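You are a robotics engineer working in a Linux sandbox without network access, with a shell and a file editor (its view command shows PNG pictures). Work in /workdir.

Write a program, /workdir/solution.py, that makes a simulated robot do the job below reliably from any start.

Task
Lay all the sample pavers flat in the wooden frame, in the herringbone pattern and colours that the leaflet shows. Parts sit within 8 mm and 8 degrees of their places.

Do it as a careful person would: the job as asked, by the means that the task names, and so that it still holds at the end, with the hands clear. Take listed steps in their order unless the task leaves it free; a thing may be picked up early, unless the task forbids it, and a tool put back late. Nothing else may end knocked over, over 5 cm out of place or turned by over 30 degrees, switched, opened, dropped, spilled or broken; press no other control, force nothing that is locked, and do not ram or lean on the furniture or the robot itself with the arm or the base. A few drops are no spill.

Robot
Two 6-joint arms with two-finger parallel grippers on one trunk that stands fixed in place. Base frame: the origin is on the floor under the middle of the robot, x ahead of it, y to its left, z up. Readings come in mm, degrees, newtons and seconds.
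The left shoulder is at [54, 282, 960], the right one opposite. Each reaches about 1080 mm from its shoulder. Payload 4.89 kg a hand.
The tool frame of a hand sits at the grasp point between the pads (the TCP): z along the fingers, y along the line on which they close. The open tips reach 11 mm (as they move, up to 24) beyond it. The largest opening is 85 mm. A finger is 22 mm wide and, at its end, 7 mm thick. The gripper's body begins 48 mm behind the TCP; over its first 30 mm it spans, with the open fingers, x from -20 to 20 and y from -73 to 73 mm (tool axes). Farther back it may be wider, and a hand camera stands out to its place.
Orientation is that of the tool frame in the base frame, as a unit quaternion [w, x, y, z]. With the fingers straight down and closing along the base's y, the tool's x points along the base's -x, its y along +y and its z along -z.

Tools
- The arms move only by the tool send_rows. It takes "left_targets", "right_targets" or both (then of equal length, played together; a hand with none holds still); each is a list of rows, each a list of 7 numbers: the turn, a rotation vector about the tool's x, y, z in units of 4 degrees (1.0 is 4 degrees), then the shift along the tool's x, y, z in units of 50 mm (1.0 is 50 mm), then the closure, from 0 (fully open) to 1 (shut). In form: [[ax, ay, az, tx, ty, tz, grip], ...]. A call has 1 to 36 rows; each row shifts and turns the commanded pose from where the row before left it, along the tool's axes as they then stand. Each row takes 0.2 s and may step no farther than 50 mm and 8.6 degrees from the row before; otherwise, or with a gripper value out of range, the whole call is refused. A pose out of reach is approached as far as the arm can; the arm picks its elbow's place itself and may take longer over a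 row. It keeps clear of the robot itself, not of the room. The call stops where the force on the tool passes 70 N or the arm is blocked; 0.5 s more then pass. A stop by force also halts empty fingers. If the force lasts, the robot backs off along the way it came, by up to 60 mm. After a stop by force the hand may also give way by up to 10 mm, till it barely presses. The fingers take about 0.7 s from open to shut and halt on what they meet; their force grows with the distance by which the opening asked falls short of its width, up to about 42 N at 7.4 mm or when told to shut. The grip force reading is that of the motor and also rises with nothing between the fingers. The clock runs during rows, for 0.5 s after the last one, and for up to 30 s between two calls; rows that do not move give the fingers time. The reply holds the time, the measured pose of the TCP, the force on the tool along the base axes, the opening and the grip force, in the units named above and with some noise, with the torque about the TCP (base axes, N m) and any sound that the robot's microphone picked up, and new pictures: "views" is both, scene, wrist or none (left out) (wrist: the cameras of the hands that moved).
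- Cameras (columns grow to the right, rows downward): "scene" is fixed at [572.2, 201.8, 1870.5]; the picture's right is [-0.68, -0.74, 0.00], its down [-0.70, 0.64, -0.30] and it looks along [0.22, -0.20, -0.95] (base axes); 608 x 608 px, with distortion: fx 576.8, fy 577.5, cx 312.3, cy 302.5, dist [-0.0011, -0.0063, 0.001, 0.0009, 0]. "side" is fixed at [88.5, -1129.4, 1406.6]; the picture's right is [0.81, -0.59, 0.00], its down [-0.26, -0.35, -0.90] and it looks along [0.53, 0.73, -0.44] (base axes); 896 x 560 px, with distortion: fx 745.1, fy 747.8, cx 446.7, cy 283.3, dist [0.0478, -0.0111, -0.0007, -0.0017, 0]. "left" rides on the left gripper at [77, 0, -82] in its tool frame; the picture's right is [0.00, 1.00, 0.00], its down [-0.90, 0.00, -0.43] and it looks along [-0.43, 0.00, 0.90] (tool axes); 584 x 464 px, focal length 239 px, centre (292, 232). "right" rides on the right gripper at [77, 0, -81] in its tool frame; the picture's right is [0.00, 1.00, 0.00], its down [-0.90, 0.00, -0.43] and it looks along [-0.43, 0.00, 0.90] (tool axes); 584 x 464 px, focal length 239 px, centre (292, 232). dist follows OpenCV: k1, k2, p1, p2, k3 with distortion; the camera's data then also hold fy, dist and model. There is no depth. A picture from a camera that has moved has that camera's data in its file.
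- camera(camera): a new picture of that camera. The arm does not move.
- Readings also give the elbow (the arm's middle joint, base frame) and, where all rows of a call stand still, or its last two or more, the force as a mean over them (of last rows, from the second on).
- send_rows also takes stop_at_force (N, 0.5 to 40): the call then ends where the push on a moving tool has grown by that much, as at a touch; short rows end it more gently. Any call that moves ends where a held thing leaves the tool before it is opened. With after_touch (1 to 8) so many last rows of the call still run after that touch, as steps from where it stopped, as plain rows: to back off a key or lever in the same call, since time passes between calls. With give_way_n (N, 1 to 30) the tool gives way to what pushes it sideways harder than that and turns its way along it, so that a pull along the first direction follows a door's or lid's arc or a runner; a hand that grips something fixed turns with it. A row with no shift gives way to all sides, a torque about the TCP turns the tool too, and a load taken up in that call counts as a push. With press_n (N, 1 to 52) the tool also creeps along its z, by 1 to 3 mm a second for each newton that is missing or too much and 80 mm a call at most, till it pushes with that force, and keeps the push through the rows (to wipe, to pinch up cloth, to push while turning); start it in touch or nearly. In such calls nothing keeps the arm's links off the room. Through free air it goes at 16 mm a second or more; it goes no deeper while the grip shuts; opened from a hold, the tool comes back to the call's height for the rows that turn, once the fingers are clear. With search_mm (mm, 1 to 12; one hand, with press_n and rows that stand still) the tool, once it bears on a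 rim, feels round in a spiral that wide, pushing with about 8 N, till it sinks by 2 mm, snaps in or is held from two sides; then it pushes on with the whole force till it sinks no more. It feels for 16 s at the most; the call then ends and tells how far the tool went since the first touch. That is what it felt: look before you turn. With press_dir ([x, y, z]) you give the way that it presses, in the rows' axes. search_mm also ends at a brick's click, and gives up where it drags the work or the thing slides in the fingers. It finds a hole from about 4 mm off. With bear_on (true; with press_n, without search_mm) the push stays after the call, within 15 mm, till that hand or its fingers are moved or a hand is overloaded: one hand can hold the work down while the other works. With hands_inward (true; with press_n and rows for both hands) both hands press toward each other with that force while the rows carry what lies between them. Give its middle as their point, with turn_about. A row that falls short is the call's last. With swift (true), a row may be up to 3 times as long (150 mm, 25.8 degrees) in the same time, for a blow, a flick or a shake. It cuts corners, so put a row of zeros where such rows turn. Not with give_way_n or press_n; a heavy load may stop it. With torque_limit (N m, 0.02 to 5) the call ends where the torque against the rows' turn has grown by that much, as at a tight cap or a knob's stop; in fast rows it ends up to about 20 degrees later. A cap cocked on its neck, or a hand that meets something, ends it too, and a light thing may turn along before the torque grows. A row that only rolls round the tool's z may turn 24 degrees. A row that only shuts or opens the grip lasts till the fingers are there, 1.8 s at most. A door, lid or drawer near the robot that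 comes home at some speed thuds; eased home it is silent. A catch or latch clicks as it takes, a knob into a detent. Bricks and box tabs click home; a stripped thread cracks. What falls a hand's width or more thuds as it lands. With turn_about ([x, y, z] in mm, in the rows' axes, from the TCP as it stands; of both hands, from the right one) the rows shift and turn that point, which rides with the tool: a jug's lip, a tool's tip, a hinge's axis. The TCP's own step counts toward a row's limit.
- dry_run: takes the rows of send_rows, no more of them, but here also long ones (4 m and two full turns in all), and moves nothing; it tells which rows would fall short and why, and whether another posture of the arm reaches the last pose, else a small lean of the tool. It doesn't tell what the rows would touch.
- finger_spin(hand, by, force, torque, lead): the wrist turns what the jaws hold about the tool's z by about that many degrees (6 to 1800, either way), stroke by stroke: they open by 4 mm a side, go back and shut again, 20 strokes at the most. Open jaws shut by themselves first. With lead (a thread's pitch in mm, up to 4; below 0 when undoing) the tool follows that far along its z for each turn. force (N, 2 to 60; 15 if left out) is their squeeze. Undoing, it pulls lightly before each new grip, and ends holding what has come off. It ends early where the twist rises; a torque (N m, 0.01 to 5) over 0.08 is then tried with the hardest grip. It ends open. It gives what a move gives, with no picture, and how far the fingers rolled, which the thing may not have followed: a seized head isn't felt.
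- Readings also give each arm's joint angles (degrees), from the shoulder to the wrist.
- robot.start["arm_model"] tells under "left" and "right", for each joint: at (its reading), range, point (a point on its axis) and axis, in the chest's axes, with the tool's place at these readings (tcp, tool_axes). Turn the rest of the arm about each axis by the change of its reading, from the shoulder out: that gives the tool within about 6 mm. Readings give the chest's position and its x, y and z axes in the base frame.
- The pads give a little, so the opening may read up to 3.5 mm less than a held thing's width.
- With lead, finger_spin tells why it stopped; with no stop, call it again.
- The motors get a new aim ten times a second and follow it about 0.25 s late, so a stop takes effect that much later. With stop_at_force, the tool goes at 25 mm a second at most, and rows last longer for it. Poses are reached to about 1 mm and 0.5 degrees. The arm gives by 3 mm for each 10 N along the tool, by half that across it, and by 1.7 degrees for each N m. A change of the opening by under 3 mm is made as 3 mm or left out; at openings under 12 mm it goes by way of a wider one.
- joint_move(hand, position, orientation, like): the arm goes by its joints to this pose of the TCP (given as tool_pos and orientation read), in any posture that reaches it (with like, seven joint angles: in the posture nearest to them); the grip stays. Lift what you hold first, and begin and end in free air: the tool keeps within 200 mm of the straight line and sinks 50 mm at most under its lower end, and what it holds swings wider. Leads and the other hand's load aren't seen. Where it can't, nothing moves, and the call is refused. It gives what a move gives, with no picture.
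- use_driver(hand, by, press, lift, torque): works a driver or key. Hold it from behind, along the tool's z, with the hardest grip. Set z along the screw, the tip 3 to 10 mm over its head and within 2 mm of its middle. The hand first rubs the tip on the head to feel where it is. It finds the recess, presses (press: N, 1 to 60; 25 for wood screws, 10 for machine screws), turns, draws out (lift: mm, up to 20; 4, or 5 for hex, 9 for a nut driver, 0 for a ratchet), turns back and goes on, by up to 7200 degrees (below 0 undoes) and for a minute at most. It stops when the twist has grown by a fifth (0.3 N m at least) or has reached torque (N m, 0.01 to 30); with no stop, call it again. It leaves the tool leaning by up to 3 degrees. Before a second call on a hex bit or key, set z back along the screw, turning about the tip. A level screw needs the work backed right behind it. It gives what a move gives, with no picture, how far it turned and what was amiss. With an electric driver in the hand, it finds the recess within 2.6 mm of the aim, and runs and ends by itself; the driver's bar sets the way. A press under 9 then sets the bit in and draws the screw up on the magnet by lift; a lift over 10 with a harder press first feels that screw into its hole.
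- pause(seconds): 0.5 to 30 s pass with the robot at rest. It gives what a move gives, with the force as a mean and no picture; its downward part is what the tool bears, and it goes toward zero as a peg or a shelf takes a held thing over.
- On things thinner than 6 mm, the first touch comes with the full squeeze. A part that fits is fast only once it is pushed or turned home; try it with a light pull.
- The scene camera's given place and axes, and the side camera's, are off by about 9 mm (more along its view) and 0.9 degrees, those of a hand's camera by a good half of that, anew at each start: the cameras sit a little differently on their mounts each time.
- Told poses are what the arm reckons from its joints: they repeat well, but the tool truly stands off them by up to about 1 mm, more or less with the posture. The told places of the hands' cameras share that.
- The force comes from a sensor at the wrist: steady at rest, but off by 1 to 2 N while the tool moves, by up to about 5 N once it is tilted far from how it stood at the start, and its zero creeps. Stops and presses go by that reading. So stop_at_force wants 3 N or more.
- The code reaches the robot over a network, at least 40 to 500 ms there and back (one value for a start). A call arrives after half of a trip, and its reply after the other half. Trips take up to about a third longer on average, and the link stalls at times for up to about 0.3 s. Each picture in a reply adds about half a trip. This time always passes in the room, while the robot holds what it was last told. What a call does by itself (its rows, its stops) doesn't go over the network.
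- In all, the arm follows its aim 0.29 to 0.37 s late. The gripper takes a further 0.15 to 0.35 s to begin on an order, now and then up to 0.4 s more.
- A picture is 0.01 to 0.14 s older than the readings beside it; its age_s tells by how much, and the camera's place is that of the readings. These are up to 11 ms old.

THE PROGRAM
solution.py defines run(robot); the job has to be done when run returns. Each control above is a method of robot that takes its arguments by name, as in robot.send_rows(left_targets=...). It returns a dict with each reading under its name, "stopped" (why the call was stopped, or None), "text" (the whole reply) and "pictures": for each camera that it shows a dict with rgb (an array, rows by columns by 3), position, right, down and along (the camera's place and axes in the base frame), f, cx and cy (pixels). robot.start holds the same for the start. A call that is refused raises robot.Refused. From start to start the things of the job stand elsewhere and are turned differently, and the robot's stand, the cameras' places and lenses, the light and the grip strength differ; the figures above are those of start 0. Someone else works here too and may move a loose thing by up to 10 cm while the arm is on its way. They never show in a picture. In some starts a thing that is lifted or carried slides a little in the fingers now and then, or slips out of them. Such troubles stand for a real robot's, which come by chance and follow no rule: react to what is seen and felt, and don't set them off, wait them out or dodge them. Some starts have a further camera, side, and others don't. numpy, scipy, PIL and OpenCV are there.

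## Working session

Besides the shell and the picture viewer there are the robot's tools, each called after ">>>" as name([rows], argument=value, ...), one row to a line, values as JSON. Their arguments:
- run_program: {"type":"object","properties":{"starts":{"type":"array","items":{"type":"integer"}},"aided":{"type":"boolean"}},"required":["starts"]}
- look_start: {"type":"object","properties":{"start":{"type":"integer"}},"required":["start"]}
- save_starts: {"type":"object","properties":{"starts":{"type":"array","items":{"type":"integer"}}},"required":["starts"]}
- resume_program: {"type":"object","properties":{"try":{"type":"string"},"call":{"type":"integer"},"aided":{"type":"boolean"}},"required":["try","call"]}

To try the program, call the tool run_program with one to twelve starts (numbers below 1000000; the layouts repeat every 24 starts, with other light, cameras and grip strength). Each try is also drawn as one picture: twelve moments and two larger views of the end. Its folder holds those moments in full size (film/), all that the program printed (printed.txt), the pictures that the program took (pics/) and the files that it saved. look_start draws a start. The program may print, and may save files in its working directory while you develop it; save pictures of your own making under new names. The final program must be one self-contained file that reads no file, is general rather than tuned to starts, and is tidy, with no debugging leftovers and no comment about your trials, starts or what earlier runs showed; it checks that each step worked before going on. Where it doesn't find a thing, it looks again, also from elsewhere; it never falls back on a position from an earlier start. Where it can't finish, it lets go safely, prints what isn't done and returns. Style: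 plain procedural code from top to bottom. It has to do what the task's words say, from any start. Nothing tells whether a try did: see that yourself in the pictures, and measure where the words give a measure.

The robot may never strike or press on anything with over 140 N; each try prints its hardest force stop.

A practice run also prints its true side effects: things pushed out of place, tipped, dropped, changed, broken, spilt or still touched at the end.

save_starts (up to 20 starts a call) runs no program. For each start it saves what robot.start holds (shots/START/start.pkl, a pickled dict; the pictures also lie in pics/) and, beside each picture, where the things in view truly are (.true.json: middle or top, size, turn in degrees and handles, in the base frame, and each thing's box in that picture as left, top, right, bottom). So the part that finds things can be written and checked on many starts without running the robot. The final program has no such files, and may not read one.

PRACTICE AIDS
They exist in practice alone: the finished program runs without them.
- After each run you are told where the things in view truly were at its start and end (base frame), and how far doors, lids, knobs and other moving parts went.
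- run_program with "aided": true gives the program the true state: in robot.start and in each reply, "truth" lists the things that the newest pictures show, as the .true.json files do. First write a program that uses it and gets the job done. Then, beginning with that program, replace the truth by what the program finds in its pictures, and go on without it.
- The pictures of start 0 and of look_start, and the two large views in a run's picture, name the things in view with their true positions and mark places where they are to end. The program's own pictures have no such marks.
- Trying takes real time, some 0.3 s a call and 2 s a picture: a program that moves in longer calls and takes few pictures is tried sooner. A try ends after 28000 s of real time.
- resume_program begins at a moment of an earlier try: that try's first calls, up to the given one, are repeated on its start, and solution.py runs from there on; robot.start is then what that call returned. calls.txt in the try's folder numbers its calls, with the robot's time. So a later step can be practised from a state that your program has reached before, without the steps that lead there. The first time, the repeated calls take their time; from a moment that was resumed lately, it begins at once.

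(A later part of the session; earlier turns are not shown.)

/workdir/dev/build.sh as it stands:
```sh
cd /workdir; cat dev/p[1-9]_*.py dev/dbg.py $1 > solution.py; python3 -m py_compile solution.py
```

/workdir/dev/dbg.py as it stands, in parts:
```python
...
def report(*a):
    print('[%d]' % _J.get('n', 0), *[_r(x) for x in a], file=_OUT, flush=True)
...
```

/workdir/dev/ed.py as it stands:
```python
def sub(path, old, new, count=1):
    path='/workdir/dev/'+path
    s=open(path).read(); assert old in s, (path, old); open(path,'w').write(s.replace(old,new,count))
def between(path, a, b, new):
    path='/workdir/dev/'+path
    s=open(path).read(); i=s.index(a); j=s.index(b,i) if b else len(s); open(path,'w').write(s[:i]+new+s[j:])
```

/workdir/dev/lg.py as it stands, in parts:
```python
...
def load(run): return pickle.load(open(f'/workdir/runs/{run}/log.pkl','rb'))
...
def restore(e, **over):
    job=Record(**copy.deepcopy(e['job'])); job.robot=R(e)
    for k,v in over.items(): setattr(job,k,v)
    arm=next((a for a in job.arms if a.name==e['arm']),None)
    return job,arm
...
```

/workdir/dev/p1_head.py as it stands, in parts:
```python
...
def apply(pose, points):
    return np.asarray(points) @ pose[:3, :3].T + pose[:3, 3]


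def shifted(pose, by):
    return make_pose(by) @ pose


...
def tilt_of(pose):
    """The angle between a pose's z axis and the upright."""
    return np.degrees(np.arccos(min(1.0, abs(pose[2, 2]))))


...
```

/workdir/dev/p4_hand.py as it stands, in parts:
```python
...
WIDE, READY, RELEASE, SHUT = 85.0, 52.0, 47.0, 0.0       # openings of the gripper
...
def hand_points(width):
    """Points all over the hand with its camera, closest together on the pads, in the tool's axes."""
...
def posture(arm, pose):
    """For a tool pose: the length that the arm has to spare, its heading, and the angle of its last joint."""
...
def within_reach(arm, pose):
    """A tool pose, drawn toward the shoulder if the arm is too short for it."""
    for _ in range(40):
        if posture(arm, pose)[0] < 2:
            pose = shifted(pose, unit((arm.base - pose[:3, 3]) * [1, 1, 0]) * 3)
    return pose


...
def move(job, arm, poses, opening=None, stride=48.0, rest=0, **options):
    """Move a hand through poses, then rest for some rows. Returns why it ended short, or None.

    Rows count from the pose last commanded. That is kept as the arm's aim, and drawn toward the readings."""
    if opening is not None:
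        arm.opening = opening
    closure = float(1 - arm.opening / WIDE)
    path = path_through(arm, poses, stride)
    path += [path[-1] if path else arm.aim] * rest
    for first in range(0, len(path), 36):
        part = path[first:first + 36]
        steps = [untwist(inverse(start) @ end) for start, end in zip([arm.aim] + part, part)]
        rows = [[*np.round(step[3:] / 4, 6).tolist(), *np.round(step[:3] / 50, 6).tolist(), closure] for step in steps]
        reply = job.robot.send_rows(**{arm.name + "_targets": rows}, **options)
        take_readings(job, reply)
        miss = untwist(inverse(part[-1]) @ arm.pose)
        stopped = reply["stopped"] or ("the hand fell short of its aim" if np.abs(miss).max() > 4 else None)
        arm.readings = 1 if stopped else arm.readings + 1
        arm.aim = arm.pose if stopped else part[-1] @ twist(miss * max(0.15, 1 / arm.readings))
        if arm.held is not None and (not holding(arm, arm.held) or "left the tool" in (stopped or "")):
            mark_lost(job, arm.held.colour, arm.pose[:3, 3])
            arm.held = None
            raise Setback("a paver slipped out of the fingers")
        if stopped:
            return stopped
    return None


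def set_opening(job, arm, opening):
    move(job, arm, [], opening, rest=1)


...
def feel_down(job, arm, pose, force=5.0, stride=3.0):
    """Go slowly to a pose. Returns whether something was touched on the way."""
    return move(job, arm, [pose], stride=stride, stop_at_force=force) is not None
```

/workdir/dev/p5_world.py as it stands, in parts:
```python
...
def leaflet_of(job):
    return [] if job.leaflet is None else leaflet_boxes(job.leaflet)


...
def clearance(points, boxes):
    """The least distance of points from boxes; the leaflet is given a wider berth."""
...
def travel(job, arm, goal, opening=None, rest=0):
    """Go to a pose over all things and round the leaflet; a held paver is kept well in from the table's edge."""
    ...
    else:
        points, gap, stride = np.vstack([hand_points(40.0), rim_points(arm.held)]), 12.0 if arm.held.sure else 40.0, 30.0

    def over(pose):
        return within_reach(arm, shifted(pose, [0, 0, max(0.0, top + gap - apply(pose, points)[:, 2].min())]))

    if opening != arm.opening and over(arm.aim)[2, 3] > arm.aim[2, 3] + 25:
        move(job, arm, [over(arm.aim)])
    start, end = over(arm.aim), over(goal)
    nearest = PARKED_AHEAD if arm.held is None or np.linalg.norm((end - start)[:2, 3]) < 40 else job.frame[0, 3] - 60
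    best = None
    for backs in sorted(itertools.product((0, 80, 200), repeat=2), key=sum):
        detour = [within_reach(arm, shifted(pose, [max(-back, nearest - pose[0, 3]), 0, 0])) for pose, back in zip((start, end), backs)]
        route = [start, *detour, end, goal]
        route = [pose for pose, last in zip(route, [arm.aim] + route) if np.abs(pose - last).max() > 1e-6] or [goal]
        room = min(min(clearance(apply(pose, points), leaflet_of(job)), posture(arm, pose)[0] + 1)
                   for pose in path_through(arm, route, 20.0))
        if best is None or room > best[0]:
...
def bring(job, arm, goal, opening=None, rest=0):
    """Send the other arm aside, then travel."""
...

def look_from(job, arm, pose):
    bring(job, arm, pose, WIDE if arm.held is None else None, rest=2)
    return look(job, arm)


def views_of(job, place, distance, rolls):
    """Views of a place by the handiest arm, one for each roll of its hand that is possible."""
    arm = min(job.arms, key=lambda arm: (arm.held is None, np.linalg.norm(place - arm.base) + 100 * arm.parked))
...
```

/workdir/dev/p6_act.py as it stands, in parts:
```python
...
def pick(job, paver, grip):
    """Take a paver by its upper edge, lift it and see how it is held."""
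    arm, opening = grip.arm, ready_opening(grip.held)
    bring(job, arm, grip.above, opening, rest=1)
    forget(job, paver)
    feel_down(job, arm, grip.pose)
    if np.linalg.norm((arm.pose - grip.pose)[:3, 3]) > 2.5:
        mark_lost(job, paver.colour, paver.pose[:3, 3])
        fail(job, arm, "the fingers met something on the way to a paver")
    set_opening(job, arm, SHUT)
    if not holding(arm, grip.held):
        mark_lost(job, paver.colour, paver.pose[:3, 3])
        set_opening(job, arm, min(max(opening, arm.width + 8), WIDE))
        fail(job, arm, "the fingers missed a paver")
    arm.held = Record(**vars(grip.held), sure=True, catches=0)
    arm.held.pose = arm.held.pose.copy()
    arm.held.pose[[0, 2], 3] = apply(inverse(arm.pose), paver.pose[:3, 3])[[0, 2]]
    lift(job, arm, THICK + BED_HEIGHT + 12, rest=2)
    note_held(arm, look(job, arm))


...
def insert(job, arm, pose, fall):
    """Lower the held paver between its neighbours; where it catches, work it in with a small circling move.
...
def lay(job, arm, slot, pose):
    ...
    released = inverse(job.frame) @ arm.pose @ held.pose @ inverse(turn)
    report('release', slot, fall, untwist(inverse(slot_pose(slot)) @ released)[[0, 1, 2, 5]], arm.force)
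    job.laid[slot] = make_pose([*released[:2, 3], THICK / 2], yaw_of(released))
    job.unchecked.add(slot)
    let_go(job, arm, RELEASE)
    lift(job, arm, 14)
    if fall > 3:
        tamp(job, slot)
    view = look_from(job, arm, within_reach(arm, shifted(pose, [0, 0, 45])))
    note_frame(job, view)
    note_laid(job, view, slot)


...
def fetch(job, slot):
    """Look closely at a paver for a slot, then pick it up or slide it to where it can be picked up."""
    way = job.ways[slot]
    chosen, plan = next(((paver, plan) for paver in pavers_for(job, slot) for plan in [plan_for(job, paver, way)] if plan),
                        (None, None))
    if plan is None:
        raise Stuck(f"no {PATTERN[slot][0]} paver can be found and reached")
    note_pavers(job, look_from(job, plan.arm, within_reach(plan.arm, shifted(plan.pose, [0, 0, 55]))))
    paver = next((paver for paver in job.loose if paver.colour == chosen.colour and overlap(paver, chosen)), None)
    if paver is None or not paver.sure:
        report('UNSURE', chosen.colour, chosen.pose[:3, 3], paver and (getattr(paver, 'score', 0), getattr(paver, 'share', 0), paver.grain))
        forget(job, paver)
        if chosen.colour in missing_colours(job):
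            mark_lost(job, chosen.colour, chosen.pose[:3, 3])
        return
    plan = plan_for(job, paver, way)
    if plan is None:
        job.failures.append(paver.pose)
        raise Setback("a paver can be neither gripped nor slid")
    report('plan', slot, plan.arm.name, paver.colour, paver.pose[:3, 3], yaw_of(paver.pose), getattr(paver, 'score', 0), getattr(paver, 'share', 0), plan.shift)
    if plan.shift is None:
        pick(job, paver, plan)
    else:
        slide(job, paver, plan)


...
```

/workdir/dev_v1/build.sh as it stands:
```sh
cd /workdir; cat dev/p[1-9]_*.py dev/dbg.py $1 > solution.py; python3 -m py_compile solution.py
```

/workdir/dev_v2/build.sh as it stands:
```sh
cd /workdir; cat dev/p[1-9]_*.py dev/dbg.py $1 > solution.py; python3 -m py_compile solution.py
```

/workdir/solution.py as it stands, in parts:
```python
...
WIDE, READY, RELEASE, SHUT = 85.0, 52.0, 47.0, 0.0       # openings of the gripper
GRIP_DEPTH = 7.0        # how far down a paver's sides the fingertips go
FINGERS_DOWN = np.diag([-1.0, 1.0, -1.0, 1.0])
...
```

View /workdir/runs/010_start6/film.png

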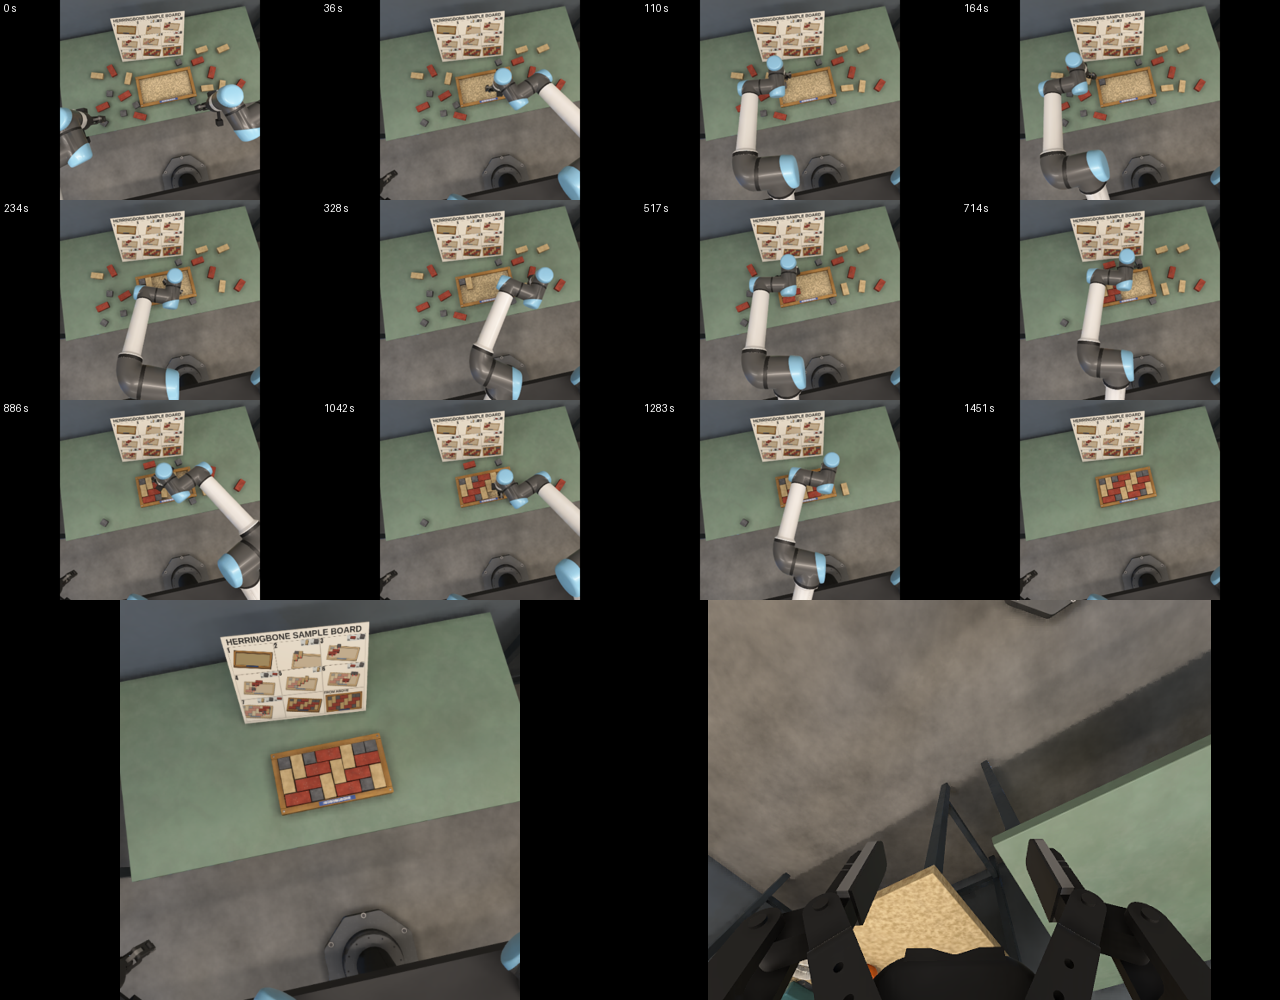

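```bash
cd /workdir; grep -B3 -A3 "met something\|missed a\|fell short" runs/010_start[1356]/log.txt | cut -c6-190; python3 - <<'E'
import sys; sys.path.insert(0,'/workdir/dev')
from lg import *
for r in (1,3,5,6):
    L=load(f'010_start{r}'); job,arm=restore(L[-1])
    for f in job.failures[:5]: print(r,f[:3,3].round(1),round(tilt_of(f),1),[np.round(posture(a,f)) for a in job.arms])
E
```

```text
010_start1/log.txt-[92] frame 0.98 195 [-0.15, 0.19, -0.05, -0.0] [(1.0, 76), (1.0, 64), (0.91, 55), (0.0, 0)]
010_start1/log.txt-[92] laid 1 [0.95, 0.95] 86 [-0.12, -0.09, -0.13] moved [-0.13, 0.15, -0.14]
010_start1/log.txt-[94] plan 2 left beige [873.8, 200.5, 752.3] 3.82 1.0 0.99 None
010_start1/log.txt:[99] setback the fingers missed a paver
010_start1/log.txt-[102] spots beige [(3284, [937.0, 171.0])]
010_start1/log.txt-[108] pose beige 3 0.99 0.99 307 [946.6, 169.9, 752.0] 3.48 0.76
010_start1/log.txt-[110] plan 2 left beige [946.4, 169.8, 752.3] 3.36 1.0 1.0 None

010_start1/log.txt-[235] spots red [(4089, [827.0, 88.0])]
010_start1/log.txt-[241] pose red 3 0.79 0.9 377 [812.7, 82.0, 786.2] 34.84 0.65
010_start1/log.txt-[241] retrieve red None ('right', [40.75, 20.0, 12.0], [-15.0, 27.0], 0.0, 0.65)
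010_start1/log.txt:[245] setback the fingers met something on the way to a paver
010_start1/log.txt-[247] spots red [(3515, [827.0, 89.0])]
010_start1/log.txt-[253] pose red 3 0.82 0.85 383 [812.7, 82.1, 785.6] 34.69 0.41
010_start1/log.txt-[253] retrieve red None ('right', [40.75, 20.0, 12.0], [-0.0, 27.0], 0.0, 0.41)

010_start1/log.txt-[300] laid 9 [0.95, 0.92] 88 [-0.55, -0.55, 0.1] moved [0.1, 0.15, 0.09]
010_start1/log.txt-[302] plan 10 right beige [941.7, 52.9, 752.3] 129.16 0.79 0.99 [0.0, 110.0, 0.0]
010_start1/log.txt-[305] press -1.78 [0.0, 110.0, 0.0] [-0.3, -1.0, 5.7]
010_start1/log.txt:[307] setback the hand fell short of its aim
010_start1/log.txt-[310] plan 10 left beige [941.5, 161.1, 752.3] 128.69 1.0 0.98 None
010_start1/log.txt-[315] held 1.0 1.0 90 [-0.11, -0.1, 0.32, 0.09]
010_start1/log.txt-[317] DROP beige 1 13

010_start5/log.txt-[163] spots grey [(3311, [824.0, 173.0])]
010_start5/log.txt-[169] pose grey 3 0.94 0.86 230 [824.5, 172.2, 759.2] 18.11 89.91
010_start5/log.txt-[169] retrieve grey None ('left', [20.0, 12.0, 20.0], [-0.0, 36.36], 0.0, 0.3)
010_start5/log.txt:[174] setback the fingers missed a paver
010_start5/log.txt-[176] spots grey [(1380, [770.0, 167.0])]
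010_start5/log.txt-[182] pose grey 3 0.95 0.94 235 [770.2, 168.3, 759.7] -162.19 89.66
010_start5/log.txt-[182] retrieve grey None ('left', [20.0, 12.0, 20.0], [-0.0, 36.36], 0.0, 0.68)

010_start6/log.txt-[121] spots beige [(3462, [721.0, -202.0]), (1388, [690.0, 49.0]), (1049, [871.0, 231.0])]
010_start6/log.txt-[127] pose beige 3 0.99 0.89 320 [726.2, -201.7, 752.6] 0.61 0.66
010_start6/log.txt-[130] plan 2 left beige [726.2, -202.1, 752.6] 0.73 1.0 1.0 None
010_start6/log.txt:[133] setback the fingers met something on the way to a paver
010_start6/log.txt-[136] spots beige [(3431, [721.0, -202.0]), (1436, [690.0, 48.0]), (1021, [871.0, 232.0])]
010_start6/log.txt-[142] pose beige 3 0.99 0.99 280 [726.3, -201.6, 752.6] 0.63 1.21
010_start6/log.txt-[145] plan 2 left beige [962.7, 485.1, 752.6] 71.88 1.0 1.0 None

010_start6/log.txt-[366] spots beige [(3718, [775.0, 71.0]), (866, [690.0, 45.0]), (256, [894.0, -132.0])]
010_start6/log.txt-[372] pose beige 3 0.65 0.87 327 [764.6, 64.2, 781.9] -5.97 30.42
010_start6/log.txt-[372] retrieve beige None ('left', [40.75, 20.0, 12.0], [26.0, 27.0], 0.0, 30.42)
010_start6/log.txt:[376] setback the fingers met something on the way to a paver
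010_start6/log.txt-[379] spots beige [(3336, [769.0, 68.0]), (305, [692.0, 78.0])]
010_start6/log.txt-[385] pose beige 3 0.67 0.91 345 [764.3, 64.5, 782.2] -6.1 30.69
010_start6/log.txt-[385] retrieve beige None ('left', [40.75, 20.0, 12.0], [15.0, 27.0], 0.0, 30.69)
1 [859.1 199.  779.5] 0.3 [array([-87.,  30., -27.]), array([95., -6., 10.])]
1 [798.9  75.2 815.2] 0.9 [array([33., 25., 10.]), array([110., -15.,  50.])]
5 [824.3 172.6 795.3] 0.1 [array([-45.,  30., -12.]), array([121.,  -8.,  26.])]
6 [ 709.9 -202.6  781.9] 0.1 [array([241.,   7.,  -7.]), array([ 24., -35.,  36.])]
6 [784.   73.7 816.2] 30.7 [array([ 38.,  34., -44.]), array([222.,  -9.,   3.])]
```

```bash
cd /workdir/dev; python3 - <<'E'
from ed import *
sub('p6_act.py','''    feel_down(job, arm, grip.pose)
    if np.linalg.norm((arm.pose - grip.pose)[:3, 3]) > 2.5:
        mark_lost''','''    for force in (5.0, 7.0):
        touched = feel_down(job, arm, grip.pose, force)
        report('SHORT' if touched or np.linalg.norm((arm.pose - grip.pose)[:3, 3]) > 2.5 else 'at', touched, (arm.pose - grip.pose)[:3, 3], arm.force)
        if np.linalg.norm((arm.pose - grip.pose)[:3, 3]) < 2.5:
            break
    else:
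        mark_lost''')
sub('p4_hand.py','''        arm.readings = 1 if stopped''','''        if stopped and not reply["stopped"]: report('MISS', arm.name, miss, part[-1][:3, 3], posture(arm, part[-1]), len(part), options)
        arm.readings = 1 if stopped''')
sub('p5_world.py','''def look_from(job, arm, pose):
    bring(''','''def look_from(job, arm, pose):
    """A view from a pose, or from nearer the robot if the arm is too short or the leaflet in the way."""
    for _ in range(20):
        if clearance(apply(pose, hand_points(WIDE)), leaflet_of(job)) < 2:
            pose = shifted(pose, [-8, 0, 0])
    pose = within_reach(arm, pose)
    bring(''')
sub('p6_act.py','within_reach(arm, shifted(pose, [0, 0, 45]))','shifted(pose, [0, 0, 45])')
sub('p6_act.py','within_reach(plan.arm, shifted(plan.pose, [0, 0, 55]))','shifted(plan.pose, [0, 0, 55])')
E
cd ..; sh dev/build.sh; python3 - <<'E'
import sys; sys.path.insert(0,'/workdir/dev')
from lg import *
L=load('010_start5'); e=next(e for e in L if e['n']==449); job,arm=restore(e)
pose=arm.pose
for i in range(20):
    c=clearance(apply(pose, hand_points(WIDE)), leaflet_of(job)); print(i,round(c,1),end='; ')
    pose=shifted(pose,[-8,0,0])
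E
cat > dev/skim.sh <<'E'
cd /workdir/runs
for d in $1_start*; do echo "== $d: $(head -3 $d/printed.txt | tr '\n' ' ' | cut -c1-150)"; grep -h "^\[[0-9]*\] \([A-Z][A-Z]\|setback\|aside\|retrieve\)" $d/log.txt | grep -v "held thing left" | cut -c1-${2:-130}; done
E
```

```text
0 -9.8; 1 -5.3; 2 -7.2; 3 -7.9; 4 -7.5; 5 -4.4; 6 -1.6; 7 4.3; 8 10.8; 9 17.6; 10 24.4; 11 31.3; 12 38.1; 13 45.1; 14 52.0; 15 58.9; 16 60.0; 17 60.0; 18 60.0; 19 60.0; 
```

```bash
cd /workdir/dev; python3 - <<'E'
from ed import *
sub('p5_world.py','''    start, end = over(arm.aim), over(goal)
''','''    if opening != arm.opening and min(clearance(apply(pose, hand_points(WIDE)), leaflet_of(job)) for pose in (arm.aim, goal)) < 0:
        set_opening(job, arm, min(opening, arm.opening))
        travel(job, arm, goal)
        return move(job, arm, [], opening, rest=4)
    start, end = over(arm.aim), over(goal)
''')
E
cd ..; sh dev/build.sh
```

```text
(no output)
```

>>> run_program(starts=[7,8,9,10,11,12], aided=true)

```text
start 7: the program ran to its end; ended at 706 s after 377 calls; force stops 0; side effects: none; picture: runs/011_start7/film.png
truly, at the start (base frame, mm): grey half paver middle [763.0, 375.0, 752.0], turned 167.0 degrees; beige paver middle [621.0, -279.0, 752.0], turned -66.0 degrees; beige paver middle [895.0, 233.0, 752.0], turned 129.0 degrees; grey half paver middle [660.0, 348.0, 752.0], turned 178.0 degrees; red paver middle [694.0, -331.0, 752.0], turned -89.0 degrees; red paver middle [628.0, 52.0, 752.0], turned 90.0 degrees; red paver middle [872.0, 406.0, 752.0], turned -140.0 degrees; red paver middle [904.0, -338.0, 752.0], turned -172.0 degrees; grey half paver middle [856.0, -416.0, 752.0], turned -6.0 degrees; beige paver middle [954.0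, -222.0, 752.0], turned -64.0 degrees; beige paver middle [1096.0, 265.0, 752.0], turned -145.0 degrees; beige paver middle [778.0, -358.0, 752.0], turned -77.0 degrees; grey half paver middle [948.0, 320.0, 752.0], turned -10.0 degrees; grey half paver middle [970.0, 74.0, 752.0], turned 82.0 degrees; red paver middle [643.0, 236.0, 752.0], turned 73.0 degrees; red paver middle [780.0, -527.0, 752.0], turned -104.0 degrees
truly, at the end (base frame, mm): grey half paver middle [734.0, 11.0, 762.0], turned 180.0 degrees; beige paver middle [796.0, 96.0, 762.0], turned 0.0 degrees; beige paver middle [795.0, -71.0, 762.0], turned 180.0 degrees; grey half paver middle [857.0, 11.0, 762.0], turned 90.0 degrees; red paver middle [775.0, 33.0, 762.0], turned 90.0 degrees; red paver middle [733.0, 74.0, 762.0], turned 90.0 degrees; red paver middle [775.0, -133.0, 762.0], turned -90.0 degrees; red paver middle [816.0, -9.0, 762.0], turned -90.0 degrees; grey half paver middle [858.0, -155.0, 762.0], turned 90.0 degrees; beige paver middle [837.0, 54.0, 762.0], turned 0.0 degrees; beige paver middle [753.0, -195.0, 762.0], turned 180.0 degrees; beige paver middle [837.0, -113.0, 762.0], turned 0.0 degrees; grey half paver middle [858.0, 95.0, 762.0], turned 0.0 degrees; grey half paver middle [732.0, -155.0, 762.0], turned 91.0 degrees; red paver middle [858.0, -50.0, 762.0], turned 90.0 degrees; red paver middle [816.0, -175.0, 762.0], turned 89.0 degrees
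All pavers are laid.
real 566 cpu 39 robot 706

start 8: the program ran to its end; ended at 852 s after 411 calls; force stops 0; side effects: none; picture: runs/011_start8/film.png
truly, at the start (base frame, mm): grey half paver middle [878.0, 443.0, 752.0], turned -148.0 degrees; beige paver middle [623.0, -162.0, 752.0], turned -1.0 degrees; beige paver middle [956.0, 249.0, 752.0], turned -36.0 degrees; grey half paver middle [644.0, 380.0, 752.0], turned -29.0 degrees; red paver middle [843.0, -505.0, 752.0], turned -99.0 degrees; red paver middle [772.0, 234.0, 752.0], turned -144.0 degrees; red paver middle [752.0, 512.0, 752.0], turned 29.0 degrees; red paver middle [959.0, -232.0, 752.0], turned 63.0 degrees; grey half paver middle [810.0, -384.0, 752.0], turned -113.0 degrees; beige paver middle [827.0, -231.0, 752.0], turned -88.0 degrees; beige paver middle [646.0, 55.0, 752.0], turned 153.0 degrees; beige paver middle [1034.0, -392.0, 752.0], turned -136.0 degrees; grey half paver middle [846.0, 341.0, 752.0], turned -118.0 degrees; grey half paver middle [750.0, 432.0, 752.0], turned 102.0 degrees; red paver middle [707.0, 313.0, 752.0], turned 2.0 degrees; red paver middle [708.0, -326.0, 752.0], turned 0.0 degrees
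truly, at the end (base frame, mm): grey half paver middle [732.0, -105.0, 762.0], turned 180.0 degrees; beige paver middle [795.0, 146.0, 762.0], turned 0.0 degrees; beige paver middle [796.0, -21.0, 762.0], turned 0.0 degrees; grey half paver middle [858.0, 62.0, 762.0], turned -90.0 degrees; red paver middle [816.0, -125.0, 762.0], turned 89.0 degrees; red paver middle [732.0, 125.0, 762.0], turned -90.0 degrees; red paver middle [774.0, -83.0, 762.0], turned 90.0 degrees; red paver middle [775.0, 82.0, 762.0], turned 89.0 degrees; grey half paver middle [857.0, -104.0, 762.0], turned -1.0 degrees; beige paver middle [836.0, -62.0, 762.0], turned 180.0 degrees; beige paver middle [837.0, 104.0, 762.0], turned 180.0 degrees; beige paver middle [754.0, -146.0, 762.0], turned -180.0 degrees; grey half paver middle [858.0, 145.0, 762.0], turned -90.0 degrees; grey half paver middle [732.0, 61.0, 762.0], turned 90.0 degrees; red paver middle [816.0, 41.0, 762.0], turned 90.0 degrees; red paver middle [857.0, 1.0, 762.0], turned 90.0 degrees
All pavers are laid.
real 642 cpu 50 robot 852

start 9: the program ran to its end; ended at 1016 s after 529 calls; force stops 0; side effects: none; picture: runs/011_start9/film.png
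truly, at the start (base frame, mm): grey half paver middle [819.0, 84.0, 752.0], turned 23.0 degrees; beige paver middle [742.0, -398.0, 752.0], turned 165.0 degrees; beige paver middle [952.0, 46.0, 752.0], turned 14.0 degrees; grey half paver middle [756.0, 273.0, 752.0], turned 78.0 degrees; red paver middle [776.0, -546.0, 752.0], turned -93.0 degrees; red paver middle [662.0, 246.0, 752.0], turned -174.0 degrees; red paver middle [1002.0, 166.0, 752.0], turned 91.0 degrees; red paver middle [946.0, -472.0, 752.0], turned 105.0 degrees; grey half paver middle [852.0, -488.0, 752.0], turned 11.0 degrees; beige paver middle [969.0, -360.0, 752.0], turned -104.0 degrees; beige paver middle [631.0, -68.0, 752.0], turned -96.0 degrees; beige paver middle [641.0, -244.0, 752.0], turned 33.0 degrees; grey half paver middle [936.0, 152.0, 752.0], turned 121.0 degrees; grey half paver middle [1084.0, 169.0, 752.0], turned 64.0 degrees; red paver middle [773.0, 157.0, 752.0], turned -174.0 degrees; red paver middle [638.0, -377.0, 752.0], turned 144.0 degrees
truly, at the end (base frame, mm): grey half paver middle [858.0, -88.0, 762.0], turned 90.0 degrees; beige paver middle [837.0, -213.0, 762.0], turned -180.0 degrees; beige paver middle [754.0, -129.0, 762.0], turned 1.0 degrees; grey half paver middle [732.0, -86.0, 762.0], turned -180.0 degrees; red paver middle [774.0, -234.0, 762.0], turned 89.0 degrees; red paver middle [816.0, -275.0, 762.0], turned 90.0 degrees; red paver middle [774.0, -66.0, 762.0], turned -90.0 degrees; red paver middle [733.0, -193.0, 762.0], turned -90.0 degrees; grey half paver middle [859.0, -255.0, 762.0], turned 90.0 degrees; beige paver middle [796.0, -171.0, 762.0], turned -180.0 degrees; beige paver middle [795.0, -5.0, 762.0], turned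 0.0 degrees; beige paver middle [836.0, -46.0, 762.0], turned 0.0 degrees; grey half paver middle [858.0, -5.0, 762.0], turned 90.0 degrees; grey half paver middle [734.0, -256.0, 762.0], turned -1.0 degrees; red paver middle [857.0, -151.0, 762.0], turned -90.0 degrees; red paver middle [817.0, -110.0, 762.0], turned -90.0 degrees
All pavers are laid.
real 876 cpu 76 robot 1016

start 10: the program ran to its end; ended at 1028 s after 439 calls; force stops 0; side effects: none; picture: runs/011_start10/film.png
truly, at the start (base frame, mm): grey half paver middle [844.0, 207.0, 752.0], turned -12.0 degrees; beige paver middle [654.0, -298.0, 752.0], turned -86.0 degrees; beige paver middle [947.0, 163.0, 752.0], turned 43.0 degrees; grey half paver middle [640.0, 380.0, 752.0], turned 90.0 degrees; red paver middle [972.0, -340.0, 752.0], turned -160.0 degrees; red paver middle [629.0, 250.0, 752.0], turned -104.0 degrees; red paver middle [742.0, 211.0, 752.0], turned -4.0 degrees; red paver middle [741.0, -289.0, 752.0], turned -163.0 degrees; grey half paver middle [875.0, -375.0, 752.0], turned 26.0 degrees; beige paver middle [951.0, -229.0, 752.0], turned 64.0 degrees; beige paver middle [701.0, 295.0, 752.0], turned -88.0 degrees; beige paver middle [640.0, -128.0, 752.0], turned -103.0 degrees; grey half paver middle [752.0, 474.0, 752.0], turned -30.0 degrees; grey half paver middle [853.0, 375.0, 752.0], turned -77.0 degrees; red paver middle [1014.0, 375.0, 752.0], turned 87.0 degrees; red paver middle [734.0, -485.0, 752.0], turned 74.0 degrees
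truly, at the end (base frame, mm): grey half paver middle [857.0, 95.0, 762.0], turned 0.0 degrees; beige paver middle [837.0, -115.0, 762.0], turned 0.0 degrees; beige paver middle [795.0, -72.0, 762.0], turned 0.0 degrees; grey half paver middle [734.0, 12.0, 762.0], turned 90.0 degrees; red paver middle [816.0, -10.0, 762.0], turned -90.0 degrees; red paver middle [817.0, -176.0, 762.0], turned -90.0 degrees; red paver middle [774.0, 32.0, 762.0], turned 90.0 degrees; red paver middle [732.0, 74.0, 762.0], turned -90.0 degrees; grey half paver middle [857.0, -156.0, 762.0], turned 89.0 degrees; beige paver middle [796.0, 95.0, 762.0], turned 0.0 degrees; beige paver middle [754.0, -29.0, 762.0], turned 0.0 degrees; beige paver middle [837.0, 55.0, 762.0], turned 0.0 degrees; grey half paver middle [733.0, -154.0, 762.0], turned -91.0 degrees; grey half paver middle [858.0, 11.0, 762.0], turned -180.0 degrees; red paver middle [775.0, -135.0, 762.0], turned 90.0 degrees; red paver middle [858.0, -52.0, 762.0], turned -91.0 degrees
All pavers are laid.
real 740 cpu 52 robot 1028

start 11: the program ran to its end; ended at 780 s after 407 calls; force stops 0; side effects: none; picture: runs/011_start11/film.png
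truly, at the start (base frame, mm): grey half paver middle [847.0, 226.0, 752.0], turned 119.0 degrees; beige paver middle [737.0, -330.0, 752.0], turned -100.0 degrees; beige paver middle [890.0, 387.0, 752.0], turned 159.0 degrees; grey half paver middle [710.0, 221.0, 752.0], turned 79.0 degrees; red paver middle [1005.0, -291.0, 752.0], turned 31.0 degrees; red paver middle [637.0, 312.0, 752.0], turned -121.0 degrees; red paver middle [626.0, 95.0, 752.0], turned 14.0 degrees; red paver middle [624.0, -41.0, 752.0], turned -51.0 degrees; grey half paver middle [659.0, -457.0, 752.0], turned 8.0 degrees; beige paver middle [890.0, -272.0, 752.0], turned 31.0 degrees; beige paver middle [780.0, 228.0, 752.0], turned -92.0 degrees; beige paver middle [828.0, -433.0, 752.0], turned -110.0 degrees; grey half paver middle [713.0, 450.0, 752.0], turned -170.0 degrees; grey half paver middle [906.0, 311.0, 752.0], turned 115.0 degrees; red paver middle [943.0, 165.0, 752.0], turned -85.0 degrees; red paver middle [635.0, -362.0, 752.0], turned 91.0 degrees
truly, at the end (base frame, mm): grey half paver middle [857.0, 95.0, 762.0], turned 90.0 degrees; beige paver middle [837.0, -113.0, 762.0], turned -180.0 degrees; beige paver middle [754.0, -30.0, 762.0], turned 180.0 degrees; grey half paver middle [858.0, 12.0, 762.0], turned 0.0 degrees; red paver middle [816.0, -174.0, 762.0], turned 91.0 degrees; red paver middle [732.0, -92.0, 762.0], turned -90.0 degrees; red paver middle [774.0, 31.0, 762.0], turned 90.0 degrees; red paver middle [733.0, 74.0, 762.0], turned 90.0 degrees; grey half paver middle [858.0, -195.0, 762.0], turned 90.0 degrees; beige paver middle [837.0, 53.0, 762.0], turned 0.0 degrees; beige paver middle [795.0, 95.0, 762.0], turned 0.0 degrees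; beige paver middle [796.0, -71.0, 762.0], turned 180.0 degrees; grey half paver middle [732.0, -154.0, 762.0], turned -180.0 degrees; grey half paver middle [732.0, 12.0, 762.0], turned 91.0 degrees; red paver middle [816.0, -10.0, 762.0], turned 90.0 degrees; red paver middle [858.0, -51.0, 762.0], turned -90.0 degrees
All pavers are laid.
real 606 cpu 44 robot 780

start 12: the program ran to its end; ended at 797 s after 420 calls; force stops 0; side effects: none; picture: runs/011_start12/film.png
truly, at the start (base frame, mm): grey half paver middle [746.0, 135.0, 752.0], turned -114.0 degrees; beige paver middle [648.0, -325.0, 752.0], turned -152.0 degrees; beige paver middle [1071.0, 254.0, 752.0], turned -77.0 degrees; grey half paver middle [695.0, 319.0, 752.0], turned -1.0 degrees; red paver middle [913.0, -430.0, 752.0], turned -33.0 degrees; red paver middle [900.0, 269.0, 752.0], turned 178.0 degrees; red paver middle [644.0, 3.0, 752.0], turned -131.0 degrees; red paver middle [710.0, -593.0, 752.0], turned 92.0 degrees; grey half paver middle [809.0, -463.0, 752.0], turned -25.0 degrees; beige paver middle [962.0, -246.0, 752.0], turned -99.0 degrees; beige paver middle [791.0, 223.0, 752.0], turned -3.0 degrees; beige paver middle [778.0, -348.0, 752.0], turned -11.0 degrees; grey half paver middle [805.0, 329.0, 752.0], turned 91.0 degrees; grey half paver middle [910.0, 135.0, 752.0], turned 116.0 degrees; red paver middle [663.0, 209.0, 752.0], turned 78.0 degrees; red paver middle [631.0, -145.0, 752.0], turned -3.0 degrees
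truly, at the end (base frame, mm): grey half paver middle [858.0, -38.0, 762.0], turned -90.0 degrees; beige paver middle [837.0, -163.0, 762.0], turned 180.0 degrees; beige paver middle [756.0, -81.0, 762.0], turned 0.0 degrees; grey half paver middle [856.0, -246.0, 762.0], turned 90.0 degrees; red paver middle [858.0, -102.0, 762.0], turned 90.0 degrees; red paver middle [816.0, -60.0, 762.0], turned -90.0 degrees; red paver middle [774.0, -18.0, 762.0], turned -90.0 degrees; red paver middle [775.0, -184.0, 762.0], turned -90.0 degrees; grey half paver middle [857.0, -205.0, 762.0], turned 90.0 degrees; beige paver middle [837.0, 3.0, 762.0], turned 180.0 degrees; beige paver middle [796.0, -122.0, 762.0], turned 0.0 degrees; beige paver middle [795.0, 45.0, 762.0], turned 0.0 degrees; grey half paver middle [731.0, -39.0, 762.0], turned 90.0 degrees; grey half paver middle [857.0, 45.0, 762.0], turned 90.0 degrees; red paver middle [815.0, -225.0, 762.0], turned 90.0 degrees; red paver middle [732.0, 24.0, 762.0], turned 90.0 degrees
All pavers are laid.
real 598 cpu 47 robot 796
```

```bash
cd /workdir; sh dev/skim.sh 011; grep -h "\] at " runs/011_start*/log.txt | sed 's/[][,]/ /g' | awk '{print $6}' | sort -n | awk '{a[NR]=$1} END {print a[1],a[int(NR/10)],a[int(NR/2)],a[int(NR*.9)],a[NR]}'
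```

```text
== 011_start10: All pavers are laid. real 740 cpu 52 robot 1028 
[159] CATCH 3.83 0 [0.02, -0.08] [-0.8, -0.6, 1.6] 40.0
[169] SHORT False [-1.52, 0.06, -2.32] [-1.0, -0.7, 0.7]
[170] SHORT False [-1.52, 0.16, -2.02] [-1.0, -0.9, 0.5]
[171] setback the fingers met something on the way to a paver
[190] SLID 0.67 0.84 91 [-0.45, 0.38, -1.38, 2.41]
[285] setback a paver slipped out of the fingers
[300] setback the fingers missed a paver
[331] MISS left [1.79, 0.24, 4.69, 0.0, -0.06, -0.0] [969.5, 377.0, 814.8] (73.63, 6.42, -1.01) 1 {}
[355] setback a paver slipped out of the fingers
[364] retrieve red None ('right', [40.75, 20.0, 12.0], [-0.0, 27.0], 0.0, 0.45)
== 011_start11: All pavers are laid. real 606 cpu 44 robot 780 
[230] setback a paver slipped out of the fingers
[241] UNSURE red [634.9, 305.5, 750.8] None
[264] SLID 0.78 0.93 60 [0.21, -0.06, 0.05, -1.7]
[265] setback a paver slipped out of the fingers
[311] MISS left [2.57, 0.56, 5.66, 0.0, 0.24, 0.05] [971.1, 314.9, 813.9] (67.49, 2.46, -0.59) 1 {}
== 011_start12: All pavers are laid. real 598 cpu 47 robot 796 
[19] MISS left [0.57, -0.34, 4.05, -0.23, 0.11, 0.0] [784.6, -60.1, 940.0] (26.37, -24.67, 24.67) 20 {}
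[19] setback the hand fell short of its aim
[179] SHORT False [1.84, 0.38, 1.66] [-0.3, 0.1, -0.2]
[180] SHORT False [1.94, 0.38, 1.76] [-0.4, -0.5, 0.1]
[181] setback the fingers met something on the way to a paver
[200] SLID 0.72 0.87 90 [0.37, 0.36, -1.01, -1.26]
[307] aside grey [20.0, 20.0, 12.0] True [737.5, 182.0, 779.3] 0.28
== 011_start7: All pavers are laid. real 566 cpu 39 robot 706 
== 011_start8: All pavers are laid. real 642 cpu 50 robot 852 
[37] setback the fingers missed a paver
[116] SLID 0.68 0.8 92 [-0.1, 0.09, 1.37, -2.97]
[118] CATCH 3.1 0 [1.26, -0.0] [-0.3, -0.1, 0.2] 40.0
[338] setback a paver slipped out of the fingers
[353] setback a paver slipped out of the fingers
[385] setback a paver slipped out of the fingers
== 011_start9: All pavers are laid. real 876 cpu 76 robot 1016 
[52] SLID 0.8 0.99 92 [-0.32, 0.04, -2.01, 2.83]
[135] setback the fingers missed a paver
[150] setback a paver slipped out of the fingers
[199] setback a paver slipped out of the fingers
[217] setback a paver slipped out of the fingers
[278] MISS right [3.09, 0.68, 4.63, -0.1, 0.27, 0.03] [911.2, 119.4, 815.8] (10.63, 24.46, -5.0) 1 {}
[285] setback a paver slipped out of the fingers
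[301] setback a paver slipped out of the fingers
[310] retrieve beige None ('right', [40.75, 20.0, 12.0], [-0.0, 27.0], 0.0, 0.36)
[314] setback a paver slipped out of the fingers
[322] retrieve beige None ('right', [40.75, 20.0, 12.0], [-26.0, 27.0], 0.0, 24.98)
[326] setback a paver slipped out of the fingers
[335] retrieve beige None ('right', [40.75, 20.0, 12.0], [-0.0, 27.0], 0.0, 18.26)
[408] CATCH 21.2 0 [0.49, 0.18] [-0.4, -0.8, -0.7] 40.0
[422] setback a paver slipped out of the fingers
[445] setback a paver slipped out of the fingers
[454] retrieve red None ('right', [40.75, 20.0, 12.0], [-0.0, 27.0], 0.0, 19.76)
-1.9 -1.22 -0.12 0.78 2.12
```

```bash
cd /workdir; grep -v "\] frame\|\] laid\|\] down\|spots\|calibr" runs/011_start9/log.txt | cut -c1-120 | sed -n '3,200p' | grep -B4 "slipped" | grep -v "^--\|setback" | cut -c1-110 | head -70
```

```text
[144] pose grey 3 0.98 0.89 218 [775.1, 213.6, 751.5] -107.9 1.14
[146] plan 6 left grey [775.2, 213.2, 752.3] 72.06 1.0 0.85 None
[148] at False [0.69, -0.02, 0.3] [-0.2, 0.7, 0.2]
[150] STOPPED stopped in row 3 (left hand): the held thing left the tool; the commanded pose is now the measur
[189] release 7 0 [0.06, 0.44, -0.77, -0.21] [-1.1, 0.2, 2.1]
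[195] plan 8 right red [773.6, 156.2, 752.3] 5.67 1.0 1.0 None
[197] at False [-0.12, 0.36, -0.52] [-0.2, 0.1, 0.2]
[199] STOPPED stopped in row 3 (right hand): the held thing left the tool; the commanded pose is now the measu
[211] plan 8 right red [773.5, 157.2, 752.3] 5.77 1.0 1.0 None
[213] at False [0.11, -0.48, 0.58] [-0.1, 0.4, 0.1]
[216] held 1.0 1.0 93 [0.08, 0.22, -0.35, -0.24]
[217] STOPPED stopped in row 9 (right hand): the held thing left the tool; the commanded pose is now the measu
[278] MISS right [3.09, 0.68, 4.63, -0.1, 0.27, 0.03] [911.2, 119.4, 815.8] (10.63, 24.46, -5.0) 1 {}
[281] plan 11 left beige [912.7, 111.9, 752.3] 14.48 1.0 1.0 None
[283] at False [1.65, 1.12, -0.6] [-0.6, 0.8, 0.3]
[285] STOPPED stopped in row 3 (left hand): the held thing left the tool; the commanded pose is now the measur
[295] plan 11 left beige [911.7, 95.7, 752.3] 174.71 1.0 1.0 None
[297] at False [-0.43, 0.01, 0.3] [-0.8, 1.0, 0.0]
[300] held 1.0 1.0 92 [-0.23, 0.06, 0.12, -0.05]
[301] STOPPED stopped in row 13 (left hand): the held thing left the tool; the commanded pose is now the measu
[310] pose beige 3 0.88 0.9 369 [763.0, -114.8, 786.2] -2.06 0.36
[310] retrieve beige None ('right', [40.75, 20.0, 12.0], [-0.0, 27.0], 0.0, 0.36)
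[312] at False [-0.72, 0.54, -1.32] [-0.3, 0.2, 0.0]
[314] STOPPED stopped in row 3 (right hand): the held thing left the tool; the commanded pose is now the measu
[322] pose beige 3 0.7 0.94 339 [753.9, -127.7, 778.4] -172.73 24.98
[322] retrieve beige None ('right', [40.75, 20.0, 12.0], [-26.0, 27.0], 0.0, 24.98)
[324] at False [-0.28, 0.35, 0.03] [0.7, -0.2, 0.0]
[326] STOPPED stopped in row 3 (right hand): the held thing left the tool; the commanded pose is now the measu
[416] plan 16 right red [662.6, 245.7, 752.3] 6.21 1.0 1.0 None
[418] at False [0.57, -0.16, -0.72] [-0.5, 0.3, 0.2]
[421] held 0.91 0.91 91 [-0.13, 0.21, -0.33, -0.23]
[422] STOPPED stopped in row 11 (right hand): the held thing left the tool; the commanded pose is now the meas
[439] plan 16 right red [746.9, 78.7, 752.3] 21.62 1.0 1.0 None
[441] at False [0.14, 0.07, -1.22] [-0.2, 0.6, 0.2]
[444] held 0.98 0.98 93 [-0.05, 0.18, -0.35, 0.1]
[445] STOPPED stopped in row 15 (right hand): the held thing left the tool; the commanded pose is now the meas
```

```bash
cd /workdir; sh dev/build.sh; sed -i 's/^GRIP_DEPTH = 7.0 /GRIP_DEPTH = 14.0 /' solution.py; grep -n "^GRIP_DEPTH" solution.py; grep ways runs/011_start9/log.txt
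```

```text
517:GRIP_DEPTH = 14.0        # how far down a paver's sides the fingertips go
[30] ways [(0, 'rl', 0), (15, 'rl', 0), (15, 'rl', 0), (15, 'rl', 0), (15, 'rl', 0), (0, 'r', 0), (0, 'rl', 8), (15, 'r', 0), (15, 'r', 0), (15, 'r', 0), (15, 'r', 0), (0, 'rl', 8), (15, 'r', 0), (0, 'r', 0), (0, 'r', 0), (15, 'r', 0), (0, 'r', 8), (15, 'r', 0), (0, 'r', 8)]
```

>>> run_program(starts=[9,8], aided=true)

```text
start 9: the program ran to its end; ended at 852 s after 448 calls; force stops 0; side effects: none; picture: runs/012_start9/film.png
truly, at the start (base frame, mm): grey half paver middle [819.0, 84.0, 752.0], turned 23.0 degrees; beige paver middle [742.0, -398.0, 752.0], turned 165.0 degrees; beige paver middle [952.0, 46.0, 752.0], turned 14.0 degrees; grey half paver middle [756.0, 273.0, 752.0], turned 78.0 degrees; red paver middle [776.0, -546.0, 752.0], turned -93.0 degrees; red paver middle [662.0, 246.0, 752.0], turned -174.0 degrees; red paver middle [1002.0, 166.0, 752.0], turned 91.0 degrees; red paver middle [946.0, -472.0, 752.0], turned 105.0 degrees; grey half paver middle [852.0, -488.0, 752.0], turned 11.0 degrees; beige paver middle [969.0, -360.0, 752.0], turned -104.0 degrees; beige paver middle [631.0, -68.0, 752.0], turned -96.0 degrees; beige paver middle [641.0, -244.0, 752.0], turned 33.0 degrees; grey half paver middle [936.0, 152.0, 752.0], turned 121.0 degrees; grey half paver middle [1084.0, 169.0, 752.0], turned 64.0 degrees; red paver middle [773.0, 157.0, 752.0], turned -174.0 degrees; red paver middle [638.0, -377.0, 752.0], turned 144.0 degrees
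truly, at the end (base frame, mm): grey half paver middle [857.0, -88.0, 762.0], turned 90.0 degrees; beige paver middle [837.0, -213.0, 762.0], turned 180.0 degrees; beige paver middle [754.0, -129.0, 762.0], turned 0.0 degrees; grey half paver middle [733.0, -88.0, 762.0], turned 90.0 degrees; red paver middle [775.0, -233.0, 762.0], turned 90.0 degrees; red paver middle [816.0, -275.0, 762.0], turned -90.0 degrees; red paver middle [775.0, -68.0, 762.0], turned -90.0 degrees; red paver middle [732.0, -192.0, 762.0], turned -90.0 degrees; grey half paver middle [857.0, -254.0, 762.0], turned 90.0 degrees; beige paver middle [795.0, -171.0, 762.0], turned 180.0 degrees; beige paver middle [796.0, -5.0, 762.0], turned -180.0 degrees; beige paver middle [837.0, -46.0, 762.0], turned 0.0 degrees; grey half paver middle [858.0, -5.0, 762.0], turned 90.0 degrees; grey half paver middle [733.0, -254.0, 762.0], turned 1.0 degrees; red paver middle [858.0, -150.0, 762.0], turned -90.0 degrees; red paver middle [816.0, -109.0, 762.0], turned -90.0 degrees
All pavers are laid.
real 794 cpu 43 robot 852

start 8: the program ran to its end; ended at 953 s after 458 calls; force stops 0; side effects: none; picture: runs/012_start8/film.png
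truly, at the start (base frame, mm): grey half paver middle [878.0, 443.0, 752.0], turned -148.0 degrees; beige paver middle [623.0, -162.0, 752.0], turned -1.0 degrees; beige paver middle [956.0, 249.0, 752.0], turned -36.0 degrees; grey half paver middle [644.0, 380.0, 752.0], turned -29.0 degrees; red paver middle [843.0, -505.0, 752.0], turned -99.0 degrees; red paver middle [772.0, 234.0, 752.0], turned -144.0 degrees; red paver middle [752.0, 512.0, 752.0], turned 29.0 degrees; red paver middle [959.0, -232.0, 752.0], turned 63.0 degrees; grey half paver middle [810.0, -384.0, 752.0], turned -113.0 degrees; beige paver middle [827.0, -231.0, 752.0], turned -88.0 degrees; beige paver middle [646.0, 55.0, 752.0], turned 153.0 degrees; beige paver middle [1034.0, -392.0, 752.0], turned -136.0 degrees; grey half paver middle [846.0, 341.0, 752.0], turned -118.0 degrees; grey half paver middle [750.0, 432.0, 752.0], turned 102.0 degrees; red paver middle [707.0, 313.0, 752.0], turned 2.0 degrees; red paver middle [708.0, -326.0, 752.0], turned 0.0 degrees
truly, at the end (base frame, mm): grey half paver middle [735.0, -103.0, 762.0], turned -180.0 degrees; beige paver middle [795.0, 145.0, 762.0], turned 2.0 degrees; beige paver middle [795.0, -20.0, 762.0], turned 0.0 degrees; grey half paver middle [859.0, 62.0, 762.0], turned -90.0 degrees; red paver middle [816.0, -125.0, 762.0], turned 89.0 degrees; red paver middle [733.0, 124.0, 762.0], turned -90.0 degrees; red paver middle [733.0, -42.0, 762.0], turned 90.0 degrees; red paver middle [774.0, 82.0, 762.0], turned 90.0 degrees; grey half paver middle [858.0, -104.0, 762.0], turned 1.0 degrees; beige paver middle [837.0, -62.0, 762.0], turned 180.0 degrees; beige paver middle [837.0, 103.0, 762.0], turned 180.0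 degrees; beige paver middle [753.0, -146.0, 762.0], turned -179.0 degrees; grey half paver middle [857.0, 145.0, 762.0], turned -90.0 degrees; grey half paver middle [733.0, 61.0, 762.0], turned 90.0 degrees; red paver middle [817.0, 41.0, 762.0], turned 90.0 degrees; red paver middle [857.0, 0.0, 762.0], turned 89.0 degrees
All pavers are laid.
real 849 cpu 48 robot 953
```

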